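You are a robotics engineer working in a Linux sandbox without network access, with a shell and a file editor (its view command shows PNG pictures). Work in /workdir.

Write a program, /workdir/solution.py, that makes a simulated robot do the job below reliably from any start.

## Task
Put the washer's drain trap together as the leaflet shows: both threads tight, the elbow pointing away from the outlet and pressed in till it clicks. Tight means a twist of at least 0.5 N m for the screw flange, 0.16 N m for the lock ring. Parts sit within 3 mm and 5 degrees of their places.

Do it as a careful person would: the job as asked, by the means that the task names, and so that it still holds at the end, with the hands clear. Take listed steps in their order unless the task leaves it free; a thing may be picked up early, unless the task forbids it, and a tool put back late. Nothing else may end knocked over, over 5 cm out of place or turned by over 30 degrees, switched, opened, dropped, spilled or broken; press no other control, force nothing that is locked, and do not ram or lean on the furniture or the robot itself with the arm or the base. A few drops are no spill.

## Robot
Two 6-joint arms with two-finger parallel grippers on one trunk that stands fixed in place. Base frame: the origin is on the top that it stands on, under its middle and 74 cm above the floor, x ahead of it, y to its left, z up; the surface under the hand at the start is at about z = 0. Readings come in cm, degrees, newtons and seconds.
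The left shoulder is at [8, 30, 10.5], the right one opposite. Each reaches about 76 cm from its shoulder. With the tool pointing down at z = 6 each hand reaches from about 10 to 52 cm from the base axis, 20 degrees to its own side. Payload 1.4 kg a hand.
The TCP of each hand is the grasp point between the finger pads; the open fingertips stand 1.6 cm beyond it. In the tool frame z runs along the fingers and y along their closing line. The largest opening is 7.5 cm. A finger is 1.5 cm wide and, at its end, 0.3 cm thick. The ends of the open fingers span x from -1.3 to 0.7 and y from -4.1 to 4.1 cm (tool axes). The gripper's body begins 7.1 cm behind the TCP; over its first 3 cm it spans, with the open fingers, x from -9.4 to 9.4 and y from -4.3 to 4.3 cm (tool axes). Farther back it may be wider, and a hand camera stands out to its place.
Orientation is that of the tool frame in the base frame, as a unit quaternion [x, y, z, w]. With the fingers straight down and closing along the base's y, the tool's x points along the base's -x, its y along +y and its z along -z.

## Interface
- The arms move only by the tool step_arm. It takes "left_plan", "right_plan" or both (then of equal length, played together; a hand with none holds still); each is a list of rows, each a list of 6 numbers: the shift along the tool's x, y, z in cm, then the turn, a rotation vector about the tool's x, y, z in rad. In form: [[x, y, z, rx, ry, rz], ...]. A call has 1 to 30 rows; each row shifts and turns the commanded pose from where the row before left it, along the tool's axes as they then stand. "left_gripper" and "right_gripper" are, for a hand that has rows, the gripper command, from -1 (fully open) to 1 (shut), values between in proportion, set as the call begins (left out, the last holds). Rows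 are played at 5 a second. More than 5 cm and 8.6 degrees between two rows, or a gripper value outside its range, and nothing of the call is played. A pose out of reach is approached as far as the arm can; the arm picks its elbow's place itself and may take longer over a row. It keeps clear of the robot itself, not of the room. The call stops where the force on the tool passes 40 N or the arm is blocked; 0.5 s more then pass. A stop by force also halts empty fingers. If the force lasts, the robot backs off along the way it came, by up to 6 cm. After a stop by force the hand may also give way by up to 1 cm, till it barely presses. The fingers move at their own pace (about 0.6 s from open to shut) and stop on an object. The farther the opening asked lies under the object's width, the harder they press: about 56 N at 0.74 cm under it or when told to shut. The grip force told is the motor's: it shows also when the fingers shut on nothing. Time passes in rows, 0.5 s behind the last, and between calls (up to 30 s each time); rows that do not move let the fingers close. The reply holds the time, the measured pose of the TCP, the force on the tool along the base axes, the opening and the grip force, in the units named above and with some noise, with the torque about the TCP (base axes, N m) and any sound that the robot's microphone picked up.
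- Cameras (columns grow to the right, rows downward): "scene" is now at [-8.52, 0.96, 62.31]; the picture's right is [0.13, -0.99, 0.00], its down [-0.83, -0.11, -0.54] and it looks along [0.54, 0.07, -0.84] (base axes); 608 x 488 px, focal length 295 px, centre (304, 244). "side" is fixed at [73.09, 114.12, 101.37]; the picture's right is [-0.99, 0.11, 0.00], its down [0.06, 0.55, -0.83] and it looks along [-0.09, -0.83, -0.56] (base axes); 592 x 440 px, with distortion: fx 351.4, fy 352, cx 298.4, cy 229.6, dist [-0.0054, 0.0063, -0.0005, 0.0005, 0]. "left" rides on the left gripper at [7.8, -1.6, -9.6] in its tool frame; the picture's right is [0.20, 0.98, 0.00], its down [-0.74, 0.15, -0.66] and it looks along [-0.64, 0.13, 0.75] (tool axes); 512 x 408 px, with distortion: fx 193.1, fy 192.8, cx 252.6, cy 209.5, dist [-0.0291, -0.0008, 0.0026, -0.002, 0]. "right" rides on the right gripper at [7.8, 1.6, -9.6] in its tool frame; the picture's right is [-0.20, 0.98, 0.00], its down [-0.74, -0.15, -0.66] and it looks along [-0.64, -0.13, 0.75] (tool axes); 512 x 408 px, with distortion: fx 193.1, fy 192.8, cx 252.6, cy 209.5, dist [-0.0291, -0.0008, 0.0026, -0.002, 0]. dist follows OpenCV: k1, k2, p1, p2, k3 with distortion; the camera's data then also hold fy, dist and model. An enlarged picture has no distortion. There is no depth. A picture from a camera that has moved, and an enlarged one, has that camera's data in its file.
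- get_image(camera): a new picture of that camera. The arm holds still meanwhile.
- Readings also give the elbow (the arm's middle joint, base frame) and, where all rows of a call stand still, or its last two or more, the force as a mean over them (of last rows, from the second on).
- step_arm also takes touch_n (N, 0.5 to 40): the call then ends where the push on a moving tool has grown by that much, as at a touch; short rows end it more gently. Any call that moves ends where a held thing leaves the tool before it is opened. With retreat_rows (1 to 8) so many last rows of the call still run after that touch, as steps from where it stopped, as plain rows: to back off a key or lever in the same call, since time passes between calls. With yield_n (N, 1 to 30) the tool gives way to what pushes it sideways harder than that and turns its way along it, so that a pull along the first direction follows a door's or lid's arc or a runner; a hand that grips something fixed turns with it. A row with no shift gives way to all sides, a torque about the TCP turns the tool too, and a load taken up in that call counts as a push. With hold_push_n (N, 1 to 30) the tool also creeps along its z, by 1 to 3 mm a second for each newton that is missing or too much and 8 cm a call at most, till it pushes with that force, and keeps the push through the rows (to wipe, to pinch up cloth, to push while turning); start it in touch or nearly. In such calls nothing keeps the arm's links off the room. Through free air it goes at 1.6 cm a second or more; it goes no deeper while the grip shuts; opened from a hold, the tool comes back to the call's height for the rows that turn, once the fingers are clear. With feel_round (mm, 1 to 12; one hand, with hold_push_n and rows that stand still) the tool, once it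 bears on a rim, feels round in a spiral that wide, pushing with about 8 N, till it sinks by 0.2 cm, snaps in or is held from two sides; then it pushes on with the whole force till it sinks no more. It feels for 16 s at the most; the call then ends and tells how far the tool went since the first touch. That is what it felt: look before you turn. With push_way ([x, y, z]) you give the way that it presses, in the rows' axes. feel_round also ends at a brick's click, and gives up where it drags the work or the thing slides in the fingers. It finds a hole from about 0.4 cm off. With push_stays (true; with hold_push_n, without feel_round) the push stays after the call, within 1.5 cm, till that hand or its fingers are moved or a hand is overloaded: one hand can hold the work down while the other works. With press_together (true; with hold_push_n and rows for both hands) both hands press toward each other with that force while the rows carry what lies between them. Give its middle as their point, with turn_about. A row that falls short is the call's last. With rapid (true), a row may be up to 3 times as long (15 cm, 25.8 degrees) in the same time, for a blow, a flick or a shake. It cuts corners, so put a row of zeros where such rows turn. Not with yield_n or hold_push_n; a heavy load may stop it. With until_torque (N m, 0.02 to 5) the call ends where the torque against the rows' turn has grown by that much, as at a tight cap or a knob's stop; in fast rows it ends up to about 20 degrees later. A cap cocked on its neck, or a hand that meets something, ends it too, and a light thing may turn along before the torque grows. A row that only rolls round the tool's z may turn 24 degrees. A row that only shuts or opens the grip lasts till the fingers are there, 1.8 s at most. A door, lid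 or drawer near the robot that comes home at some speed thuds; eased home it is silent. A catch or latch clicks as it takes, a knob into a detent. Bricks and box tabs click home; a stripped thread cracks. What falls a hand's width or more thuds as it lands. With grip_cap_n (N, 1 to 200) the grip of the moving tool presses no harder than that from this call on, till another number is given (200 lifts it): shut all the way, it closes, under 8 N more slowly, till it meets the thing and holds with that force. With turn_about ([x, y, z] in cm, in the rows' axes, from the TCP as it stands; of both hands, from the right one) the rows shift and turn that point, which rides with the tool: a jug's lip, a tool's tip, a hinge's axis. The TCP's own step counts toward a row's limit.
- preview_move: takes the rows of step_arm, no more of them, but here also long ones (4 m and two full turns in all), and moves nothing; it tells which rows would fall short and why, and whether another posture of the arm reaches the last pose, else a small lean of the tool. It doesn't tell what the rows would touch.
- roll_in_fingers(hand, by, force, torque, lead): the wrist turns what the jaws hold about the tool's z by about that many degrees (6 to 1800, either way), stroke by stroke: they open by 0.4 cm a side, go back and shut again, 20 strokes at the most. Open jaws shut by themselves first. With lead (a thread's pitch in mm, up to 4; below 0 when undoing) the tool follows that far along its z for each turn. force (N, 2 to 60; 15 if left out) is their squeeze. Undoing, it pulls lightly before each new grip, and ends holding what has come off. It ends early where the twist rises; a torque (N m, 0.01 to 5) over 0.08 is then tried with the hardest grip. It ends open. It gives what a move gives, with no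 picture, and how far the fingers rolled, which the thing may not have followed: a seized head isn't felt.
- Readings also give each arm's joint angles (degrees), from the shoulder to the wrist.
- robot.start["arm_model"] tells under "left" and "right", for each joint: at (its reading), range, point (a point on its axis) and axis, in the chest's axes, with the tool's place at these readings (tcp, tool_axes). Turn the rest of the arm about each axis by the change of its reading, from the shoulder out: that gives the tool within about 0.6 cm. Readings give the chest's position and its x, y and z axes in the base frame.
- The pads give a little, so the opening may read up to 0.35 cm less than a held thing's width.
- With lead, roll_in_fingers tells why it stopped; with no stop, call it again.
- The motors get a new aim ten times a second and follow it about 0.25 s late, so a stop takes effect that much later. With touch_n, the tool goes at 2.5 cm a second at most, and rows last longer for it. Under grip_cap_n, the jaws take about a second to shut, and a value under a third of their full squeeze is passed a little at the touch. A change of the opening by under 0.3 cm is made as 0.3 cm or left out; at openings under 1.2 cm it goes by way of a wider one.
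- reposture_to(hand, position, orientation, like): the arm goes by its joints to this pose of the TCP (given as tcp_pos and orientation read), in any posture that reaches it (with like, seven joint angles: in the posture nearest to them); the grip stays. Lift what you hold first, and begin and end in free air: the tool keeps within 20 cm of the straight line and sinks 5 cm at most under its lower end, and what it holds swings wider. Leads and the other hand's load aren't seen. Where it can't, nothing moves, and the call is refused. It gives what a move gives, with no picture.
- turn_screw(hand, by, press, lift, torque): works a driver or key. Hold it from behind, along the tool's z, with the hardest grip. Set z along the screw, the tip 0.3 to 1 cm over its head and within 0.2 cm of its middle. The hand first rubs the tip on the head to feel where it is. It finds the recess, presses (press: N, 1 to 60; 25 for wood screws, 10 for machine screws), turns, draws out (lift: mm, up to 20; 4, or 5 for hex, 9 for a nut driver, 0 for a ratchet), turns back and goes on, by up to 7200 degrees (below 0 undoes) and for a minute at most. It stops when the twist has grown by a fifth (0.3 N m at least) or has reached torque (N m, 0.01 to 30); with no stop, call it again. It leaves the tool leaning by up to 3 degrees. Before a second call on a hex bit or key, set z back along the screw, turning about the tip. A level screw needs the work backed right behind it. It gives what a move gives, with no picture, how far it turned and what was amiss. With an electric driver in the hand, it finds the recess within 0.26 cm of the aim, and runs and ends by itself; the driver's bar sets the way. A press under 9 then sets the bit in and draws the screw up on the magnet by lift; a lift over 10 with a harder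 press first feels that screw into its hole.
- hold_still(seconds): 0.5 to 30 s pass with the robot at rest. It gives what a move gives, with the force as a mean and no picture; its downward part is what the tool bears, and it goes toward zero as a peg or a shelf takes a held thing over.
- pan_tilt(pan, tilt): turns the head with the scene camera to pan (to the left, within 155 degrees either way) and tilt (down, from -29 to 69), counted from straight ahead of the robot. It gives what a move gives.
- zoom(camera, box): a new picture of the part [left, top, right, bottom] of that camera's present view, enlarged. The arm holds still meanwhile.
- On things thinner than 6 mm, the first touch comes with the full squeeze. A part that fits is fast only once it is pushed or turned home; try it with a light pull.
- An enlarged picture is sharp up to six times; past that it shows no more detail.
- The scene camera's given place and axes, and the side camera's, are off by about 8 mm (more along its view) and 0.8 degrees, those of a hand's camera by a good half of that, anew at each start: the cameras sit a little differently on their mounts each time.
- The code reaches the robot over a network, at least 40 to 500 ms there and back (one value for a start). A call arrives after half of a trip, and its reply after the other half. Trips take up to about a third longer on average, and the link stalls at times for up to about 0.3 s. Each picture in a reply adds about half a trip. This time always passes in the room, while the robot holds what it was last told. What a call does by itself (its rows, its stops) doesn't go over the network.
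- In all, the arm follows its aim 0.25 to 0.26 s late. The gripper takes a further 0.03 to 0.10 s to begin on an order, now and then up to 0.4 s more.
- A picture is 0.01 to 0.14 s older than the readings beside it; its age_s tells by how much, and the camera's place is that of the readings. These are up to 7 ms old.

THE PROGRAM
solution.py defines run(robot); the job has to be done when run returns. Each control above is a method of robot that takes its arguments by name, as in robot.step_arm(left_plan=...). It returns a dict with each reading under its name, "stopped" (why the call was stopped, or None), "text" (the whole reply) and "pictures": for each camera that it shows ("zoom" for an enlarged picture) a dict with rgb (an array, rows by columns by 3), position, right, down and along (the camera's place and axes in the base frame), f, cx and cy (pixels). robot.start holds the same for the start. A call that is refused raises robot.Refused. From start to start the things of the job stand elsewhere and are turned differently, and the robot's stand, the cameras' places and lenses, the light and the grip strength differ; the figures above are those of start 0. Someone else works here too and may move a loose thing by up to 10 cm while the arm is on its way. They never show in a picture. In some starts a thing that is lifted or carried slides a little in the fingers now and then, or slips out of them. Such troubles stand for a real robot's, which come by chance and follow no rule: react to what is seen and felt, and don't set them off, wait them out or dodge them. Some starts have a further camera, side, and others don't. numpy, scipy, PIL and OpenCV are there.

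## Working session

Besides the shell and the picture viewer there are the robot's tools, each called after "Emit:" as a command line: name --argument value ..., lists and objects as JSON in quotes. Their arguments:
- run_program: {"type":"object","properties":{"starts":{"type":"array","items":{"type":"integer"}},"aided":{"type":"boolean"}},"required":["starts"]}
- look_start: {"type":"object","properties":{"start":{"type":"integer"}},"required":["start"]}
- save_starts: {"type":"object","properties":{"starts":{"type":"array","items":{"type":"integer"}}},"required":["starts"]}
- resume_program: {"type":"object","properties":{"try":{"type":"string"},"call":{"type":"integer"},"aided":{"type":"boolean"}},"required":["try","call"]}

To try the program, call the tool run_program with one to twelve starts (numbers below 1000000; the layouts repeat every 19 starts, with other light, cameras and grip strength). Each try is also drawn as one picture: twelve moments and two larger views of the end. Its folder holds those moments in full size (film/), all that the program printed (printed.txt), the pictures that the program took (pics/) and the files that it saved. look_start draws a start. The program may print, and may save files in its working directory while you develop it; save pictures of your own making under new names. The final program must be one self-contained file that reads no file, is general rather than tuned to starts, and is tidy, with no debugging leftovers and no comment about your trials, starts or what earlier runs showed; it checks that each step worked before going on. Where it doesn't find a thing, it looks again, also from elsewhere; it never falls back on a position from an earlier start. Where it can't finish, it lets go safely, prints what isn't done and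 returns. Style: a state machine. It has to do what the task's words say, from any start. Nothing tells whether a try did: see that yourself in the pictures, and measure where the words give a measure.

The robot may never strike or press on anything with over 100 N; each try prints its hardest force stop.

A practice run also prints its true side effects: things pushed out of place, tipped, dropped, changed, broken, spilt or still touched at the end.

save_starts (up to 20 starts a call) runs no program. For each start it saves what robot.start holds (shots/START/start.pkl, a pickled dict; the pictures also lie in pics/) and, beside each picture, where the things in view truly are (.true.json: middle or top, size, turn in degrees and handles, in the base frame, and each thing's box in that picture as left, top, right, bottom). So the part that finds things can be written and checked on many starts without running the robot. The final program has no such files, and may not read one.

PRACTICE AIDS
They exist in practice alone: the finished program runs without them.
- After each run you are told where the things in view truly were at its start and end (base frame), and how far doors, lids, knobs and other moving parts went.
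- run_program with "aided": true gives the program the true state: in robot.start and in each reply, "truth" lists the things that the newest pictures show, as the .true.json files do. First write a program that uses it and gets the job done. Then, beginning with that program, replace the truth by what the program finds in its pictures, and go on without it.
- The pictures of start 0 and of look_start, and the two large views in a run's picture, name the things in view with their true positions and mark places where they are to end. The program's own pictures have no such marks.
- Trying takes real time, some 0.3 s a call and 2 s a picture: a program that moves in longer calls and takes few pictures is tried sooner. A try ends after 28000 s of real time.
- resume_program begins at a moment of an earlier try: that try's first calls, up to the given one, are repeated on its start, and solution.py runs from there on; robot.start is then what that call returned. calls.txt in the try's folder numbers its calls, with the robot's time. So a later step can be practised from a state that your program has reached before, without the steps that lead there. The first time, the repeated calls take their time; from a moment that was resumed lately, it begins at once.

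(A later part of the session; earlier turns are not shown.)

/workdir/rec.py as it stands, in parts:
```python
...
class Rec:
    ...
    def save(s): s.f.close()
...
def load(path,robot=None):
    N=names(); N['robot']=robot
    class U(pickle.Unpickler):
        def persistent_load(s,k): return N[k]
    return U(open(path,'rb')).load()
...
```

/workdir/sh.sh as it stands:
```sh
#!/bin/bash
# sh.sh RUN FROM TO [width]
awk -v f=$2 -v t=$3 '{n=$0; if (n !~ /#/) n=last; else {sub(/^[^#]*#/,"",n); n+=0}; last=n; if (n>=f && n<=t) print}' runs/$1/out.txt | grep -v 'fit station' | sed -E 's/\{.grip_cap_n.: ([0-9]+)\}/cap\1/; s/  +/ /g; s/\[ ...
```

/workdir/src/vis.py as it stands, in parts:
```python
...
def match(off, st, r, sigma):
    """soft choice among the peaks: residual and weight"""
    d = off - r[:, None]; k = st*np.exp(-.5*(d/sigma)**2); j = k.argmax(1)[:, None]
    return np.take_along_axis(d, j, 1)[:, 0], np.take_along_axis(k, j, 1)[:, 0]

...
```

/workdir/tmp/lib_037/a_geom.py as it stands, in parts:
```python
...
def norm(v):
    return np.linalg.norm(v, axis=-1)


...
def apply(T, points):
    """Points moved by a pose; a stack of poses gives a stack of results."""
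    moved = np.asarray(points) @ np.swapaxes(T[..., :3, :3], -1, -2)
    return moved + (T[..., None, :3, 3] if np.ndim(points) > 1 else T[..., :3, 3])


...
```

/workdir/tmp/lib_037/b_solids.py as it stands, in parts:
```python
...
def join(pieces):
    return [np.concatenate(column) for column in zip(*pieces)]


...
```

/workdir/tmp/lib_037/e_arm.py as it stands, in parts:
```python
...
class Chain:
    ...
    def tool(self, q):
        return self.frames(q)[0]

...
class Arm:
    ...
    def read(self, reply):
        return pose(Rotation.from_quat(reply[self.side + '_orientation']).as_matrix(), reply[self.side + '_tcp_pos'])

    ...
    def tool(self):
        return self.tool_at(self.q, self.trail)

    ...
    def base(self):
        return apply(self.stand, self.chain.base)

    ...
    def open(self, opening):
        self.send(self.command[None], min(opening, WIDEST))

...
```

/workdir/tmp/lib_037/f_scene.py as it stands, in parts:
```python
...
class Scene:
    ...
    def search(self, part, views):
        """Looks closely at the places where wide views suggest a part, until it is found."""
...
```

```bash
cd /workdir && cat > tmp/ins.py <<'E'
import re,sys,glob
import numpy as np
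part=sys.argv[1]; nm={'lockring':'lock ring'}.get(part,part)
for d in sorted(sum([glob.glob('runs/%s_start*'%r) for r in sys.argv[2:]],[])):
    L=open(d+'/out.txt').read().split('\n'); fit=None; tool=None; cur=None
    for l in L:
        m=re.search(r'#(\d+) fit %s v(\d) s([\d.]+).*?\(([-\d.]+) ([-\d.]+) ([-\d.]+) t([\d.]+)@(-?\d+)'%nm,l)
        if m:
            f=(int(m[1]),*map(float,m.groups()[3:7]))
            if cur is not None and (not cur['fits'] or cur['fits'][-1][0]!=f[0]): cur['fits'].append(f); cur['tools'].append(tool)
            fit=f
        m=re.search(r'#\d+ ([lr]) n\d+ .*tool\(([-\d.]+) ([-\d.]+) ([-\d.]+) t([\d.]+)@(-?\d+).*F\[([^\]]*)\]',l)
        if m: tool=(m[1],*map(float,m.groups()[1:6]),float(m[7].split()[2]))
        if l.startswith('=='):
            if cur is not None:
                ok='let_go' in l; t0=cur['tool']
                print(d[-2:],cur['n'],t0[0],'OK ' if ok else 'NO ','p%.0f@%.0f'%(180-t0[4],t0[5]),'(%.2f %.2f %.2f t%.1f)'%cur['fit'][1:],' '.join('>(%.2f %.2f %.2f t%.1f|dp%.1f F%.0f)'%(*f[1:],t0[4]-t[4],t[6]) for f,t in list(zip(cur['fits'],cur['tools']))[:3]))
                cur=None
            if ' %s insert'%part in l: cur=dict(n=l.split()[1],fit=fit,tool=tool,fits=[],tools=[])
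E
for p in bush elbow; do echo $p; python tmp/ins.py $p 037; done
```

```text
bush
20 #544 r NO  p27@38 (0.17 0.03 16.91 t0.2) >(0.19 0.03 16.19 t1.2|dp1.2 F6) >(0.15 0.06 16.11 t2.4|dp1.8 F11)
20 #566 r NO  p26@35 (0.09 -0.00 16.73 t0.2) >(0.18 0.07 16.18 t1.4|dp1.5 F6) >(0.15 0.08 16.12 t2.4|dp2.3 F8)
20 #580 r OK  p26@33 (0.04 -0.08 16.94 t0.1) >(0.11 -0.02 16.12 t0.9|dp1.0 F6) >(0.03 -0.00 15.43 t1.4|dp1.5 F2)
21 #684 r NO  p30@42 (0.07 0.08 17.15 t1.5) >(0.30 0.15 16.34 t1.7|dp1.0 F5) >(0.30 0.23 16.32 t2.1|dp1.4 F10)
21 #696 r NO  p29@42 (0.02 0.08 16.90 t0.3) >(0.14 0.18 16.28 t0.7|dp1.1 F6) >(0.12 0.17 16.24 t1.6|dp2.3 F5)
21 #708 r OK  p30@42 (0.05 -0.15 16.97 t0.4) >(0.10 -0.11 16.25 t0.9|dp1.2 F5) >(0.02 0.06 16.09 t1.3|dp1.5 F9) >(0.02 0.05 15.05 t1.1|dp0.4 F0)
23 #650 r NO  p20@42 (0.09 0.04 16.78 t0.3) >(0.30 0.20 16.30 t1.3|dp1.3 F7) >(0.31 0.22 16.28 t2.4|dp2.4 F7)
23 #660 r NO  p20@42 (0.00 0.06 17.18 t0.9) >(0.16 0.17 16.25 t1.8|dp1.1 F5) >(0.15 0.16 16.22 t1.7|dp1.3 F10)
23 #670 r NO  p20@43 (0.07 -0.13 16.93 t0.6) >(0.21 -0.02 16.23 t1.2|dp1.0 F6) >(0.18 0.01 16.17 t2.0|dp1.5 F9)
23 #686 r NO  p19@46 (0.06 0.05 16.95 t0.3) >(0.15 0.12 16.20 t1.5|dp1.4 F6) >(0.13 0.10 16.19 t1.6|dp1.5 F8)
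23 #702 r NO  p19@46 (-0.04 0.05 16.70 t0.1) >(0.17 0.20 16.27 t1.2|dp1.2 F5) >(0.16 0.19 16.22 t2.3|dp2.3 F7)
26 #586 l NO  p28@-40 (0.01 -0.11 16.81 t0.5) >(-0.03 -0.09 16.15 t0.7|dp0.7 F4) >(0.05 -0.07 16.09 t1.6|dp1.9 F6)
26 #597 l OK  p29@-39 (-0.08 0.07 16.81 t0.1) >(0.04 -0.00 15.66 t0.3|dp-0.2 F3)
27 #890 l NO  p23@-38 (0.09 0.01 16.91 t0.1) >(0.00 -0.10 16.18 t0.4|dp0.5 F6) >(0.00 -0.09 16.16 t1.3|dp1.5 F7)
27 #910 l NO  p23@-37 (0.08 -0.02 16.91 t0.4) >(0.07 -0.07 16.17 t1.0|dp1.2 F6) >(0.06 -0.07 16.14 t1.6|dp1.7 F7)
27 #926 l NO  p23@-37 (-0.00 -0.15 16.87 t0.1) >(-0.01 -0.23 16.32 t0.6|dp1.1 F7) >(0.01 -0.22 16.28 t1.8|dp2.4 F8)
27 #938 l NO  p23@-38 (0.15 0.12 16.81 t0.2) >(0.24 0.01 16.31 t1.3|dp1.1 F7) >(0.16 -0.14 16.26 t1.9|dp1.7 F8)
27 #995 l NO  p25@-45 (-0.17 -0.12 16.98 t0.2) >(-0.11 -0.20 16.30 t1.2|dp1.3 F4) >(-0.04 -0.11 16.11 t5.5|dp1.2 F9)
27 #1051 l NO  p22@-48 (0.19 0.00 16.88 t0.3) >(0.26 -0.06 16.30 t1.3|dp1.0 F7) >(0.27 -0.09 16.29 t1.6|dp1.3 F12)
27 #1066 l NO  p22@-47 (-0.08 0.04 16.84 t0.6) >(0.01 -0.07 16.13 t0.8|dp1.1 F4) >(0.02 -0.07 16.11 t1.7|dp1.9 F8)
27 #1081 l NO  p22@-48 (0.02 -0.14 17.06 t0.6) >(0.13 -0.28 16.25 t3.5|dp1.0 F6) >(0.29 -0.43 16.31 t2.9|dp0.6 F-3)
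27 #1136 l NO  p26@-47 (0.09 0.08 16.95 t0.3) >(0.10 0.03 16.16 t0.1|dp0.4 F6) >(0.07 0.01 16.10 t1.1|dp1.6 F8)
32 #523 r OK  p20@31 (0.08 -0.00 16.90 t0.4) >(0.06 -0.01 16.13 t0.3|dp0.6 F5) >(-0.02 0.05 15.01 t1.4|dp0.3 F3)
33 #467 l OK  p21@-38 (0.07 0.04 16.99 t0.3) >(0.03 -0.05 15.60 t0.3|dp-0.2 F4)
elbow
20 #633 r NO  p89@88 (-0.05 -0.09 17.78 t0.4) >(0.30 0.10 17.05 t2.7|dp0.9 F5) >(0.44 0.23 17.16 t6.2|dp1.7 F4)
20 #646 r NO  p90@88 (0.07 -0.01 17.65 t0.5) >(0.28 0.10 17.06 t1.6|dp0.5 F4) >(0.40 0.21 17.13 t6.2|dp1.4 F4)
20 #659 r NO  p90@88 (0.01 -0.12 17.70 t0.3) >(0.24 0.05 16.99 t2.1|dp0.7 F4) >(0.37 0.18 17.09 t6.3|dp1.5 F5)
20 #688 r NO  p90@88 (0.05 0.14 17.56 t0.4) >(0.35 0.27 17.17 t2.3|dp0.6 F4) >(0.50 0.48 17.26 t6.7|dp1.3 F5)
20 #700 r NO  p90@88 (-0.13 0.06 17.56 t0.8) >(0.11 0.19 16.95 t3.0|dp0.7 F4) >(0.16 0.21 16.94 t5.1|dp1.5 F6)
20 #760 r NO  p95@79 (0.03 0.04 17.65 t0.9) >(0.26 0.21 17.07 t3.1|dp1.6 F5) >(0.22 0.18 16.97 t5.9|dp3.1 F4)
20 #770 r NO  p96@79 (-0.07 0.20 17.94 t1.0) >(0.22 0.38 17.17 t3.8|dp1.5 F4) >(0.22 0.35 17.13 t5.4|dp2.0 F6)
20 #788 r NO  p96@79 (-0.05 -0.17 17.62 t0.5) >(0.22 -0.01 16.93 t2.7|dp1.2 F4) >(0.15 0.09 16.84 t5.0|dp2.4 F5)
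20 #803 r NO  p96@79 (0.12 -0.06 17.54 t0.4) >(0.31 0.04 17.03 t3.1|dp1.6 F4) >(0.33 0.18 17.04 t5.4|dp2.1 F5)
20 #830 r NO  p96@79 (-0.21 0.08 18.03 t0.5) >(0.06 0.15 16.93 t2.5|dp0.8 F3) >(0.10 0.14 16.86 t5.0|dp2.1 F5)
20 #883 r NO  p94@79 (0.10 -0.01 17.44 t0.6) >(0.28 0.06 17.02 t1.6|dp0.9 F4) >(0.24 0.09 16.93 t5.0|dp3.0 F4)
20 #896 r NO  p95@79 (0.08 0.09 17.75 t0.4) >(0.28 0.15 17.05 t2.7|dp1.0 F4) >(0.34 0.26 17.12 t5.3|dp2.5 F5)
20 #907 r OK  p95@79 (-0.11 0.01 17.62 t0.2) >(0.01 0.04 15.60 t1.1|dp-1.0 F3)
21 #770 r OK  p90@90 (-0.10 -0.00 17.53 t1.0) >(-0.07 -0.02 16.13 t1.6|dp-0.2 F2) >(0.03 0.05 15.43 t0.7|dp1.0 F3)
26 #640 r NO  p96@73 (0.03 -0.05 17.66 t0.5) >(0.33 0.23 17.19 t1.8|dp1.0 F4) >(0.33 0.37 17.22 t4.2|dp2.5 F4)
26 #650 r NO  p95@73 (-0.09 0.05 17.69 t1.0) >(0.14 0.31 17.15 t1.0|dp0.9 F3) >(0.21 0.41 17.19 t3.8|dp3.3 F4)
26 #660 r NO  p96@73 (0.02 -0.03 17.77 t0.4) >(0.28 0.20 17.15 t1.2|dp0.6 F4) >(0.32 0.27 17.16 t3.8|dp2.8 F3)
26 #670 r NO  p96@73 (0.11 0.12 17.76 t0.9) >(0.40 0.45 17.26 t1.7|dp1.0 F3) >(0.42 0.60 17.25 t4.0|dp3.2 F4)
26 #683 r NO  p96@73 (-0.08 0.01 17.82 t0.7) >(0.11 0.23 17.02 t1.1|dp0.8 F3) >(0.08 0.27 16.96 t3.2|dp2.5 F4)
26 #728 r OK  p95@83 (0.04 -0.03 17.61 t0.5) >(0.06 0.05 16.07 t0.9|dp-0.5 F3) >(0.08 0.12 15.58 t0.9|dp0.6 F3)
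33 #505 r OK  p32@57 (-0.00 0.09 17.78 t0.2) >(-0.10 0.05 16.96 t1.3|dp0.9 F4) >(0.02 0.01 15.35 t0.2|dp0.0 F5)
```

```bash
cd /workdir && for p in lockring basket flange pipe; do echo $p; python tmp/ins.py $p 037 | cut -c1-150; done
```

```text
lockring
20 #420 l OK  p21@-51 (0.06 -0.03 15.26 t0.4) >(0.03 -0.00 13.84 t0.4|dp-0.1 F4)
21 #503 l NO  p21@-48 (-0.02 -0.02 15.06 t0.1) >(-0.00 -0.18 13.95 t0.4|dp-0.2 F3) >(0.01 -0.22 13.90 t0.5|dp0.6 F4)
21 #526 l NO  p22@-49 (0.01 0.04 15.25 t0.2) >(0.03 -0.22 13.98 t0.7|dp-0.3 F3) >(0.09 -0.20 13.91 t1.2|dp0.3 F4)
21 #541 l NO  p22@-47 (0.03 -0.15 15.08 t0.2) >(0.11 -0.39 14.70 t0.5|dp0.7 F3) >(0.10 -0.44 14.66 t0.8|dp2.6 F7)
21 #552 l OK  p26@-49 (0.07 0.17 15.47 t0.1) >(-0.01 0.02 13.75 t2.5|dp-0.6 F3)
23 #512 l OK  p27@-54 (-0.07 -0.02 15.28 t0.8) >(0.07 -0.05 13.85 t0.2|dp0.1 F3)
26 #408 l NO  p21@-41 (0.04 -0.06 15.14 t0.1) >(0.19 -0.14 14.14 t0.1|dp-0.1 F3) >(0.21 -0.08 13.93 t0.6|dp0.9 F4) >(0.23 -0.07 14.01 t0.4|dp1.4 F5)
26 #421 l NO  p23@-41 (0.04 -0.01 15.14 t0.9) >(0.19 -0.09 14.09 t1.0|dp-0.1 F3) >(0.21 -0.00 13.91 t0.6|dp-0.1 F5) >(0.21 -0.02 13.94 t1.1|dp0.7 F5)
26 #434 l NO  p22@-41 (0.09 -0.16 15.35 t0.3) >(0.18 -0.14 14.06 t0.5|dp-0.4 F3) >(0.17 -0.13 13.92 t0.7|dp0.5 F3)
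26 #455 l OK  p22@-41 (-0.05 0.06 15.17 t0.2) >(0.02 -0.05 14.00 t0.8|dp-0.2 F3) >(0.10 0.11 13.81 t1.0|dp0.9 F4)
27 #774 l OK  p21@-49 (0.05 -0.11 15.16 t0.2) >(-0.03 0.03 13.60 t0.7|dp-0.8 F2)
32 #412 r OK  p23@30 (0.05 0.08 15.31 t0.2) >(0.04 0.06 14.03 t0.4|dp-0.7 F3) >(-0.05 -0.03 13.66 t0.8|dp-0.3 F5)
33 #357 l OK  p22@-42 (0.02 -0.01 15.16 t0.1) >(-0.03 0.05 13.59 t0.3|dp-0.6 F3)
basket
20 #375 l OK  p26@-50 (-0.01 -0.04 14.98 t0.4) >(-0.05 -0.08 13.97 t0.5|dp0.4 F4) >(-0.02 -0.11 12.80 t0.5|dp1.3 F2)
21 #446 l NO  p26@-49 (-0.03 -0.08 15.00 t1.5) >(0.06 -0.30 14.07 t0.7|dp-0.1 F4) >(0.20 -0.25 14.01 t2.2|dp1.8 F8)
21 #457 l OK  p25@-48 (-0.03 -0.03 15.09 t0.5) >(-0.05 -0.19 13.97 t0.3|dp-0.1 F3) >(0.01 -0.17 13.46 t1.2|dp0.9 F3) >(-0.03 -0.14 12.27 t0.6|dp0.1 F3
23 #423 r NO  p22@39 (0.11 0.02 15.07 t0.5) >(0.23 0.06 13.98 t0.7|dp0.3 F4) >(0.22 0.08 13.92 t2.4|dp2.2 F9)
23 #438 r NO  p21@40 (0.00 0.12 15.02 t0.2) >(0.19 0.20 14.04 t0.1|dp0.0 F4) >(0.19 0.18 13.96 t2.9|dp2.8 F9)
23 #461 r OK  p21@40 (0.12 -0.06 15.14 t0.4) >(0.20 0.05 13.73 t0.6|dp0.3 F3) >(0.11 0.07 12.18 t0.4|dp0.0 F2)
26 #351 l NO  p27@-39 (0.09 -0.03 15.16 t0.2) >(0.18 -0.12 13.98 t0.4|dp0.1 F3) >(0.25 -0.11 13.92 t2.2|dp1.9 F6)
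26 #362 l OK  p27@-39 (0.05 0.01 15.24 t0.5) >(0.12 -0.14 13.92 t0.1|dp-0.3 F3) >(0.06 -0.08 12.53 t0.1|dp-0.5 F4)
27 #732 l OK  p26@-51 (0.10 -0.01 15.07 t0.3) >(0.14 -0.10 13.68 t0.7|dp-0.1 F4) >(0.02 -0.11 12.26 t0.7|dp-0.2 F3)
31 #375 r NO  p21@49 (0.07 0.06 15.29 t0.7) >(0.21 0.16 13.98 t0.7|dp0.1 F3) >(0.19 0.16 13.94 t2.7|dp2.2 F8)
31 #398 r OK  p20@49 (-0.12 0.06 14.97 t0.4) >(0.03 0.19 13.74 t0.8|dp-0.1 F3) >(0.16 -0.01 12.48 t0.9|dp0.2 F3)
32 #365 r OK  p23@30 (0.09 0.06 15.03 t0.5) >(0.10 0.03 13.95 t0.6|dp0.2 F2) >(0.07 0.01 12.83 t0.8|dp0.5 F3)
33 #322 l OK  p22@-41 (0.03 0.02 15.18 t0.2) >(-0.02 -0.07 13.64 t0.0|dp-0.2 F2) >(-0.06 -0.06 12.28 t0.3|dp-0.4 F3)
34 #327 r NO  p27@41 (0.02 0.06 14.93 t0.8) >(0.10 0.07 14.05 t0.8|dp0.5 F4) >(0.18 0.18 13.97 t2.6|dp3.3 F7)
34 #338 r OK  p28@41 (-0.07 0.09 15.15 t0.3) >(0.00 0.14 13.69 t0.3|dp0.0 F3) >(0.03 0.03 12.29 t0.6|dp-0.1 F4)
flange
20 #202 r OK  p22@40 (0.00 0.12 10.30 t0.6) >(0.03 -0.00 9.59 t0.1|dp0.2 F3)
21 #248 r OK  p23@41 (0.04 -0.09 10.80 t0.1) >(-0.00 -0.07 9.63 t0.0|dp0.4 F4)
22 #197 r OK  p23@50 (0.13 0.07 10.63 t0.3) >(-0.00 -0.02 9.61 t0.1|dp0.1 F6)
23 #244 r OK  p23@41 (0.13 0.05 10.84 t0.6) >(0.03 0.02 9.58 t0.3|dp0.0 F3)
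26 #215 r OK  p22@50 (0.03 0.05 10.66 t0.1) >(0.04 -0.02 9.70 t1.7|dp0.2 F4)
27 #381 r NO  p23@43 (-0.09 0.12 10.51 t0.7) >(0.17 0.29 10.06 t1.0|dp1.2 F4) >(0.17 0.13 9.91 t1.2|dp1.6 F5) >(0.13 0.12 9.93 t2.0|dp1.7 F5)
27 #396 r NO  p23@44 (0.03 0.05 10.95 t0.9) >(0.40 0.34 10.15 t1.9|dp1.6 F3) >(0.40 0.36 10.08 t1.8|dp1.8 F6)
27 #406 r NO  p23@40 (-0.09 -0.15 10.68 t0.2) >(0.22 0.09 9.92 t1.4|dp1.1 F3) >(0.24 0.09 9.94 t1.7|dp1.3 F5)
27 #417 r NO  p23@41 (-0.01 0.16 10.73 t0.3) >(0.33 0.42 10.09 t1.5|dp1.4 F4) >(0.33 0.43 10.09 t1.6|dp1.7 F6)
27 #427 r NO  p23@41 (-0.14 0.04 10.45 t0.2) >(0.22 0.28 10.05 t1.7|dp1.2 F4) >(0.19 0.27 10.07 t2.3|dp1.5 F7)
27 #544 r OK  p22@50 (0.15 -0.04 10.74 t0.3) >(0.01 -0.04 9.60 t0.6|dp0.3 F3)
28 #210 r OK  p29@49 (0.11 0.04 10.30 t0.3) >(0.01 -0.02 9.57 t0.3|dp0.1 F4)
31 #232 r OK  p23@40 (0.06 -0.08 10.39 t0.6) >(-0.03 -0.01 9.74 t1.0|dp0.4 F2)
32 #225 r OK  p12@30 (-0.04 0.07 10.69 t0.3) >(-0.02 0.03 9.61 t0.5|dp-0.1 F4)
33 #179 r OK  p23@59 (-0.07 0.01 10.80 t0.9) >(0.06 -0.08 9.61 t0.8|dp0.0 F3)
34 #189 r OK  p23@41 (0.10 0.08 10.64 t0.5) >(0.02 -0.02 9.59 t0.1|dp0.0 F4)
pipe
20 #339 r OK  p39@41 (0.00 0.02 14.34 t0.3) >(-0.19 -0.03 12.82 t1.4|dp-1.0 F4) >(-0.29 -0.13 9.29 t0.7|dp-0.1 F2) >(-0.23 -0.11 6.17 t0.5|dp-0.2 F2)
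21 #399 r OK  p32@41 (0.15 0.04 14.43 t0.2) >(-0.03 -0.04 12.85 t0.9|dp-0.7 F3) >(-0.05 -0.02 9.18 t0.2|dp-0.8 F3) >(-0.08 -0.05 6.05 t0.5|dp-1.2 F2)
22 #317 r OK  p38@50 (0.16 -0.13 14.67 t0.3) >(-0.02 -0.18 12.69 t0.7|dp-0.8 F5) >(0.00 -0.19 8.71 t0.1|dp-1.4 F2) >(-0.01 -0.14 5.99 t0.6|dp-2.1 F2)
23 #368 r OK  p32@41 (0.07 0.02 14.39 t0.2) >(0.10 0.10 12.86 t0.5|dp0.0 F3) >(0.04 -0.06 9.25 t0.3|dp-0.6 F2) >(0.04 -0.09 6.10 t0.8|dp-0.4 F2)
26 #306 r OK  p37@49 (-0.05 0.03 14.39 t1.4) >(-0.09 0.02 13.62 t1.2|dp0.7 F5) >(-0.10 -0.04 9.58 t0.9|dp1.2 F2) >(-0.02 -0.08 6.03 t0.3|dp0.6 F3)
27 #646 r OK  p37@50 (0.04 -0.11 14.36 t0.4) >(0.05 0.04 12.99 t0.5|dp-0.1 F4) >(0.06 -0.09 9.42 t0.5|dp-0.4 F3) >(0.04 -0.10 6.10 t0.4|dp-0.5 F3)
28 #360 r OK  p38@51 (0.08 0.09 14.37 t0.1) >(-0.00 0.04 12.71 t0.9|dp-0.5 F4) >(0.00 -0.08 8.87 t0.3|dp-0.6 F4) >(-0.09 -0.12 6.01 t0.1|dp-1.6 F3)
31 #331 r OK  p31@39 (0.08 0.05 14.32 t0.1) >(0.06 0.07 12.91 t0.6|dp-0.4 F4) >(-0.00 -0.05 9.29 t0.4|dp-0.2 F4) >(0.01 0.08 6.08 t0.0|dp0.1 F2)
32 #316 r OK  p32@30 (0.02 -0.00 14.31 t0.4) >(-0.04 -0.04 13.01 t0.3|dp-0.3 F3) >(-0.03 0.10 9.43 t0.2|dp-0.7 F3) >(-0.07 -0.06 6.26 t0.5|dp-0.8 F2)
33 #277 r OK  p36@59 (-0.02 -0.09 14.35 t0.8) >(-0.08 -0.10 12.79 t1.3|dp-0.3 F5) >(0.04 -0.14 9.01 t0.8|dp0.4 F2) >(0.05 -0.11 5.84 t0.1|dp0.5 F2)
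34 #282 r OK  p33@41 (-0.00 0.04 14.47 t0.4) >(-0.08 0.03 12.77 t0.8|dp-0.5 F4) >(-0.01 -0.14 9.04 t0.3|dp-1.1 F3) >(-0.10 0.01 6.01 t0.2|dp-1.7 F2)
```

```bash
cd /workdir && cat > tmp/drift.py <<'E'
import sys; sys.path[:0]=['/workdir/lib','/workdir']
import os; os.environ['OMP_NUM_THREADS']='1'
from h_job import *
import rec,pickle,glob
np.set_printoptions(suppress=True,linewidth=220,precision=2,sign=' ',floatmode='fixed')
for s,part in ((21,'basket'),(21,'lockring'),(23,'basket'),(26,'lockring'),(20,'elbow'),(26,'elbow'),(27,'flange')):
    d='runs/037_start%d/'%s; D=pickle.load(open(d+'data.pkl','rb'))
    L=open(d+'out.txt').read().split('\n'); k=-1; want=False; n=0
    for l in L:
        if re.match(r'  #\d+ [lr] n\d',l):
            k+=1
            if want and n<3:
                side=D[k][0]; j=k-1
                while D[j][0]!=side: j-=1
                a,b=D[j],D[k]; ch=a[5]; n+=1
                reach=norm(apply(ch.tool(a[1]),-10*Z)[:2]-ch.base[:2])-ch.shoulder
                print(s,part[:4],side[0],'dq',(b[1]-a[1])/DEG,'pull0',a[2]/DEG,'pull1',b[2]/DEG,'f2 %.2f'%(.83*reach/30))
            want=False
        if l.startswith('==') and ' %s insert'%part in l: want=True
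E
python tmp/drift.py
```

```text
21 bask l dq [-0.21 -0.26  2.66 -2.62 -0.16 -0.01] pull0 [ 0.15 -2.01  1.38 -1.30 -0.30 -0.94] pull1 [ 0.06 -1.60  1.96 -1.55 -0.27 -0.68] f2 1.04
21 bask l dq [-0.27 -0.64  3.79 -3.24 -0.25 -0.47] pull0 [ 0.22 -2.21  2.33 -1.78 -0.19 -0.99] pull1 [ 0.16 -1.55  1.64 -1.42 -0.08 -0.38] f2 1.05
21 lock l dq [-0.06 -0.21  3.01 -2.81 -0.05 -0.16] pull0 [ 0.21 -1.97  1.35 -1.49 -0.04 -0.71] pull1 [-0.00 -1.60  1.49 -1.33 -0.09 -0.62] f2 1.07
21 lock l dq [-0.46 -0.15  3.35 -2.88 -0.51 -0.12] pull0 [ 0.02 -2.15  2.32 -1.88 -0.26 -1.05] pull1 [ 0.16 -1.82  1.85 -1.50  0.14 -0.66] f2 1.07
21 lock l dq [-0.14 -0.58  2.06 -2.26 -0.01  0.06] pull0 [ 0.12 -2.02  1.60 -1.31  0.00 -0.89] pull1 [-0.02 -1.26  2.33 -1.74 -0.09 -0.76] f2 1.07
23 bask r dq [ 0.15 -0.61  3.42 -3.33 -0.06  0.03] pull0 [-0.23 -1.48  1.07 -0.98 -0.62 -0.64] pull1 [-0.05 -1.01  1.22 -0.94 -0.42 -0.38] f2 0.86
23 bask r dq [ 0.12 -0.54  3.20 -2.93 -0.13  0.04] pull0 [-0.19 -1.46  1.26 -1.01 -0.39 -0.60] pull1 [ 0.01 -1.31  1.68 -1.40 -0.15 -0.36] f2 0.87
23 bask r dq [ 0.14 -0.73  4.27 -3.97 -0.23 -0.06] pull0 [-0.31 -1.55  0.97 -0.78 -0.57 -0.77] pull1 [-0.10 -1.06  0.76 -0.54 -0.22 -0.38] f2 0.86
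26 lock l dq [-0.01 -0.04  2.48 -2.47 -0.25  0.04] pull0 [-0.60 -1.59  1.70 -1.63 -0.46 -0.94] pull1 [-0.27 -1.62  1.97 -1.63 -0.31 -0.49] f2 0.98
26 lock l dq [ 0.04 -0.05  2.50 -2.36 -0.23 -0.07] pull0 [-0.59 -1.47  1.52 -1.42 -0.55 -1.05] pull1 [-0.32 -1.53  1.79 -1.57 -0.37 -0.24] f2 0.97
26 lock l dq [ 0.08 -0.19  3.21 -2.79 -0.28 -0.02] pull0 [-0.60 -1.71  2.20 -1.92 -0.56 -0.95] pull1 [-0.36 -1.59  1.80 -1.75 -0.37 -0.43] f2 0.98
20 elbo r dq [ 0.11  3.63  1.56 -7.44 -0.31 -0.11] pull0 [-0.36  0.45  1.39 -3.16 -0.15  0.88] pull1 [-0.11  0.18  1.36  0.65  0.44  1.00] f2 0.85
20 elbo r dq [ 0.04  2.46  1.25 -4.99 -0.21 -0.69] pull0 [-0.16 -0.13  1.45 -2.33  0.26  0.56] pull1 [ 0.06  0.91  1.35 -0.81  0.72  1.26] f2 0.86
20 elbo r dq [ 0.11  3.04  1.49 -6.37 -0.38 -0.10] pull0 [-0.33 -0.07  1.30 -2.56 -0.08  1.01] pull1 [-0.11  0.51  1.19  0.15  0.57  1.11] f2 0.85
26 elbo r dq [ 0.25  3.11  0.19 -4.46 -0.01 -0.13] pull0 [-0.49  0.77  1.52 -1.80 -0.70 -0.78] pull1 [-0.21  0.86  1.79 -0.85 -0.17 -0.32] f2 0.89
26 elbo r dq [ 0.33  2.72  0.36 -4.21  0.22 -0.17] pull0 [-0.42  0.84  1.59 -2.40 -0.46 -0.67] pull1 [-0.21  1.20  1.70 -1.49 -0.14 -0.38] f2 0.89
26 elbo r dq [ 0.31  2.95  0.34 -4.12  0.18 -0.18] pull0 [-0.47  0.63  1.65 -1.92 -0.50 -0.62] pull1 [-0.21  1.28  1.78 -1.69 -0.11 -0.28] f2 0.89
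27 flan r dq [ 0.07 -0.68  2.19 -2.83  0.13 -0.11] pull0 [-0.56 -0.98  0.94 -0.29 -1.24 -0.69] pull1 [-0.18 -0.54  1.50 -1.00 -0.52 -0.23] f2 0.94
27 flan r dq [ 0.08 -0.99  3.39 -4.09  0.16 -0.02] pull0 [-0.41 -1.14  1.36 -0.61 -1.08 -0.57] pull1 [-0.05 -0.33  1.41 -0.71 -0.55 -0.22] f2 0.95
27 flan r dq [ 0.01 -0.68  2.95 -3.63  0.03 -0.05] pull0 [-0.57 -0.86  0.86 -0.41 -1.41 -0.75] pull1 [-0.12 -0.57  1.11 -0.65 -0.31 -0.31] f2 0.94
```

```bash
cd /workdir && cat > tmp/fric.py <<'E'
import sys; sys.path[:0]=['/workdir/lib','/workdir']
import os; os.environ['OMP_NUM_THREADS']='1'
from h_job import *
import rec,pickle,glob
np.set_printoptions(suppress=True,linewidth=220,precision=2,sign=' ',floatmode='fixed')
rows=[]
for s in (20,21,22,23,26,27,28,32,33,34):
    d='runs/037_start%d/'%s; D=pickle.load(open(d+'data.pkl','rb'))
    L=[l for l in open(d+'out.txt').read().split('\n') if re.match(r'  #\d+ [lr] n\d',l)]
    last={}
    for l,e in zip(L,D):
        side,q,pull,w,n,ch=e
        if side in last and n>=6 and 'stopped' not in l and 'reach' not in l and 'torque' not in l:
            dq=q-last[side]; reach=norm(apply(ch.tool(q),-10*Z)[:2]-ch.base[:2])-ch.shoulder
            rows.append((s,side=='left',*dq/DEG,*pull/DEG,reach,*q/DEG))
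        last[side]=q
A=np.array(rows); np.save('tmp/fric.npy',A)
for s in np.unique(A[:,0]):
    for side in (0,1):
        B=A[(A[:,0]==s)&(A[:,1]==side)]; o=''
        for j in range(6):
            up=B[B[:,2+j]>3,8+j]; dn=B[B[:,2+j]<-3,8+j]
            o+=' | %.2f %+.2f s%.2f'%((np.median(up)-np.median(dn))/2,(np.median(up)+np.median(dn))/2,1.48*np.median(np.abs(np.r_[up-np.median(up),dn-np.median(dn)])))
        print(int(s),side,len(B),o)
E
python tmp/fric.py
```

```text
20 0 105  | 0.21 -0.11 s0.34 | 0.63 +0.01 s0.44 | 0.97 -0.14 s0.44 | 1.10 +0.23 s0.64 | 0.90 -0.05 s0.50 | 1.14 +0.18 s0.73
20 1 69  | 0.38 +0.03 s0.27 | 0.50 +0.28 s0.51 | 0.84 +0.10 s0.44 | 1.20 -0.07 s0.47 | 1.09 +0.18 s0.48 | 1.57 -0.10 s0.50
21 0 89  | 0.35 +0.12 s0.34 | 0.51 +0.13 s0.35 | 0.85 +0.06 s0.28 | 1.13 -0.04 s0.50 | 1.05 +0.14 s0.46 | 1.27 +0.25 s0.65
21 1 70  | 0.20 +0.06 s0.31 | 0.53 +0.26 s0.43 | 0.79 +0.29 s0.30 | 1.17 -0.05 s0.40 | 0.82 -0.00 s0.77 | 1.62 -0.29 s0.80
22 0 47  | 0.39 +0.02 s0.11 | 0.84 +0.30 s0.38 | 1.03 +0.08 s0.34 | 1.26 -0.10 s0.35 | 1.08 +0.11 s0.21 | 1.53 -0.30 s0.51
22 1 87  | 0.46 -0.02 s0.34 | 0.37 +0.06 s0.24 | 0.91 +0.23 s0.31 | 0.91 -0.07 s0.44 | 0.98 -0.04 s0.51 | 1.30 +0.02 s0.61
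23 0 105  | 0.29 -0.08 s0.19 | 0.57 +0.20 s0.40 | 0.92 +0.19 s0.34 | 1.10 +0.07 s0.42 | 0.94 -0.08 s0.59 | 1.54 -0.18 s0.71
23 1 70  | 0.37 -0.03 s0.29 | 0.47 +0.15 s0.39 | 0.88 +0.27 s0.52 | 1.17 -0.15 s0.53 | 1.07 +0.14 s0.39 | 1.29 -0.25 s0.53
26 0 83  | 0.27 -0.06 s0.20 | 0.71 +0.20 s0.53 | 0.98 +0.16 s0.35 | 0.94 -0.09 s0.48 | 0.95 -0.17 s0.33 | 1.13 -0.05 s0.79
26 1 65  | 0.42 -0.08 s0.26 | 0.57 +0.09 s0.40 | 0.78 +0.53 s0.41 | 0.96 -0.36 s0.48 | 1.07 +0.21 s0.40 | 1.34 -0.06 s0.89
27 0 108  | 0.37 -0.01 s0.18 | 0.40 +0.08 s0.30 | 0.84 +0.19 s0.29 | 0.77 -0.00 s0.44 | 0.86 -0.07 s0.39 | 1.40 -0.04 s0.74
27 1 102  | 0.34 +0.03 s0.26 | 0.65 +0.04 s0.55 | 0.91 +0.20 s0.36 | 1.13 +0.08 s0.46 | 1.09 +0.05 s0.42 | 1.30 -0.02 s0.57
28 0 108  | 0.17 +0.06 s0.26 | 0.62 +0.48 s0.72 | 0.79 +0.13 s0.43 | 0.85 -0.12 s0.54 | 0.93 -0.04 s0.29 | 1.85 +0.11 s0.48
28 1 32  | 0.22 -0.16 s0.19 | 0.37 +0.21 s0.35 | 0.83 +0.20 s0.36 | 0.95 -0.09 s0.37 | 1.22 +0.07 s0.39 | 1.35 -0.41 s0.43
32 0 79  | 0.28 -0.05 s0.34 | 0.66 +0.17 s0.55 | 1.05 +0.15 s0.50 | 1.02 -0.03 s0.42 | 0.86 -0.05 s0.44 | 1.37 -0.23 s0.65
32 1 63  | 0.23 +0.10 s0.38 | 0.71 +0.22 s0.95 | 0.75 +0.08 s0.58 | 1.11 -0.05 s0.55 | 0.90 +0.18 s0.61 | 1.28 +0.06 s0.78
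33 0 65  | 0.37 +0.01 s0.35 | 0.64 +0.07 s0.46 | 0.82 +0.35 s0.34 | 1.06 -0.11 s0.47 | 1.05 -0.03 s0.49 | 1.46 -0.17 s0.53
33 1 60  | 0.42 +0.10 s0.29 | 0.55 +0.01 s0.36 | 0.96 +0.31 s0.41 | 1.07 -0.14 s0.41 | 0.91 +0.11 s0.44 | 1.25 +0.02 s0.76
34 0 53  | 0.26 +0.02 s0.22 | 0.63 +0.13 s0.41 | 0.95 +0.02 s0.29 | 1.04 -0.01 s0.39 | 0.91 +0.22 s0.29 | 1.30 -0.37 s0.30
34 1 74  | 0.34 +0.03 s0.30 | 0.45 +0.04 s0.41 | 0.78 +0.45 s0.44 | 0.94 -0.34 s0.56 | 1.13 +0.21 s0.59 | 1.24 +0.09 s0.52
```

```bash
cd /workdir && ./sh.sh 037_start23 709 740 230 | grep -v " n1 tool" | head -50
```

```text
 #709 r n3 tool(-1.05 1.48 21.00 t158.0@44 y47) w0.88 g21 F[-5.7 -3.6 -4.2] M[0.05 -0.07 0.02] 
PRINT Setback: the bush caught on its way in.
== #709 bush set_down cpu141 wall2323 t1196
 #710 l n14 tool(-12.32 44.11 29.92 t133.4@19 y16) w7.50 g0 F[0. -2.7 -3.1] M[-0.03 -0.11 -0.01] 
 #711 r n3 tool(-4.94 3.84 24.54 t149.0@50 y57) w0.88 g21 F[2.3 1.9 4.2] M[-0.07 -0.02 0.05] 
 #712 r n11 tool(-14.16 10.72 7.33 t160.7@71 y75) w0.88 g21 F[-0.2 -0.6 2.6] M[-0.03 0.07 -0.03] 
 #713 r n8 tool(-14.03 10.79 4.32 t160.4@70 y74) w0.88 g21 F[-0.7 0.2 2.4] M[-0.09 0.04 -0.07] 
 #715 r n1 open1.7 tool(-14.00 10.86 4.27 t160.3@70 y74) w1.68 g0 F[-0.6 -1.3 0.7] M[-0.05 0.03 -0.08] 
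 #716 r n6 tool(-13.84 11.00 8.02 t160.0@70 y73) w1.68 g0 F[-0.9 0.4 -2.8] M[0.03 -0.01 -0.06] 
== #716 bush find_again cpu142 wall2340 t1211
 #717 r n2 tool(-13.95 10.70 14.45 t149.8@67 y68) w1.68 g0 F[0.1 0.1 -0.8] M[-0.03 0.04 -0.04] 
 #718 r n7 tool(-15.51 9.71 21.16 t161.5@46 y-17) w1.68 g0 F[-1.5 -5.1 -4.8] M[0.09 0.05 -0.06] 
 #720 l n17 tool(-11.88 26.51 18.18 t141.0@-70 y-42) w7.50 g0 F[0.9 1.5 2.2] M[0.1 0.07 0.11] 
 #721 fit bush v1 s0.47 e25 sh0.91 (-12.62 10.11 0.78 t1.3@84 y0) c[-12.61 10.14 1.88] TRUE [-12.4 10.3 2. ] t0 y47.0
 #721 fit bush v1 s0.32 e5 sh0.95 (-12.67 13.00 2.31 t66.7@-89 y1) c[-12.66 11.99 2.75] TRUE [-12.4 10.3 2. ] t0 y47.0
 #721 fit bush v1 s0.27 e2 sh1.00 (-12.12 10.92 3.72 t169.6@174 y77) c[-12.31 10.94 2.64] TRUE [-12.4 10.3 2. ] t0 y47.0
== #721 bush pick cpu144 wall2350 t1219
 #722 l n17 tool(-12.48 44.43 29.35 t134.9@21 y21) w7.50 g0 F[1.2 -1. -3.6] M[0.04 -0.07 -0.09] 
 #723 r n5 tool(-14.22 9.71 12.56 t161.0@78 y74) w1.68 g0 F[1.7 5. 0.9] M[-0.09 -0.02 0.04] 
 #724 fit bush v1 s0.47 e41 sh1.00 (-12.12 10.48 1.04 t0.1@-141 y0) c[-12.12 10.48 2.14] TRUE [-12.4 10.3 2. ] t0 y47.0
 #724 fit bush v1 s0.47 e42 sh1.00 (-12.13 10.46 1.07 t0.1@141 y-0) c[-12.13 10.46 2.17] TRUE [-12.4 10.3 2. ] t0 y47.0
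 #725 r n6 open2.6 tool(-13.67 10.35 7.27 t157.7@79 y78) w2.58 g0 F[-1. 0.6 2.3] M[-0.09 -0.02 0.04] 
 #726 fit bush v1 s0.31 e11 sh1.00 (-12.12 10.50 1.06 t0.4@-112 y0) c[-12.13 10.49 2.16] TRUE [-12.4 10.3 2. ] t0 y47.0
 #726 fit bush v1 s0.31 e11 sh1.00 (-12.13 10.50 1.07 t0.4@-112 y-0) c[-12.13 10.49 2.17] TRUE [-12.4 10.3 2. ] t0 y47.0
PRINT Setback: the bush is not where it was.
 at refresh:194 < seize:223 < pick:106
== #726 bush recover cpu145 wall2361 t1230
 #728 r n1 open3.6 tool(-13.64 10.43 7.15 t157.5@79 y78) w3.59 g0 F[-0.7 -1.5 0.4] M[-0.05 0.01 -0.01] 
 #729 r n6 tool(-13.46 10.42 10.95 t157.1@78 y77) w3.59 g0 F[-0.4 1.2 -2.7] M[0.05 -0.03 -0.04] 
== #729 bush find_again cpu145 wall2364 t1235
 #730 r n2 tool(-13.66 10.16 14.54 t151.7@75 y71) w3.59 g0 F[-0.3 -0.5 -2.3] M[0. 0.01 -0.06] 
 #731 r n8 tool(-13.07 7.75 18.43 t168.9@30 y-62) w3.59 g0 F[-1.5 -4. -3.1] M[0.09 0.01 -0.06] 
 #733 l n12 tool(-1.25 21.61 17.92 t134.7@-100 y149) w7.50 g0 F[-5.2 -0.2 -3.4] M[0.02 -0.03 -0.07] 
 #734 fit bush v1 s0.53 e43 sh1.00 (-12.57 10.20 1.00 t1.5@80 y-0) c[-12.57 10.23 2.1 ] TRUE [-12.4 10.3 2. ] t0 y47.0
 #734 fit bush v1 s0.29 e7 sh1.00 (-11.96 9.62 2.46 t55.6@110 y-159) c[-12.27 10.47 3.08] TRUE [-12.4 10.3 2. ] t0 y47.0
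 #734 fit bush v1 s0.30 e4 sh1.00 (-12.07 9.90 3.68 t162.7@118 y34) c[-12.22 10.19 2.63] TRUE [-12.4 10.3 2. ] t0 y47.0
== #734 bush pick cpu147 wall2373 t1242
 #735 l n12 tool(-12.87 44.01 29.81 t134.4@20 y17) w7.50 g0 F[-0.5 -0.7 2.8] M[-0.11 0.03 0.01] 
 #736 r n7 tool(-14.23 9.90 12.88 t160.7@78 y75) w3.59 g0 F[2.3 4.8 1.7] M[-0.1 -0.02 0.01] 
 #737 fit bush v1 s0.43 e35 sh1.00 (-12.15 10.42 1.07 t0.6@71 y0) c[-12.15 10.43 2.17] TRUE [-12.4 10.3 2. ] t0 y47.0
 #737 fit bush v1 s0.43 e35 sh1.00 (-12.15 10.42 1.07 t0.5@69 y0) c[-12.14 10.43 2.17] TRUE [-12.4 10.3 2. ] t0 y47.0
 #738 r n6 open2.6 tool(-13.86 10.51 7.33 t158.2@79 y78) w2.69 g0 F[0.1 -0.2 2.3] M[-0.09 -0.01 -0.01] 
 #739 fit bush v1 s0.31 e11 sh1.00 (-12.17 10.54 1.07 t0.4@-105 y-0) c[-12.17 10.53 2.17] TRUE [-12.4 10.3 2. ] t0 y47.0
 #739 fit bush v1 s0.31 e11 sh1.00 (-12.16 10.55 1.07 t0.6@-102 y0) c[-12.17 10.54 2.17] TRUE [-12.4 10.3 2. ] t0 y47.0
PRINT Setback: the bush is not where it was.
 at refresh:194 < seize:223 < pick:106
== #739 bush recover cpu148 wall2383 t1252
```

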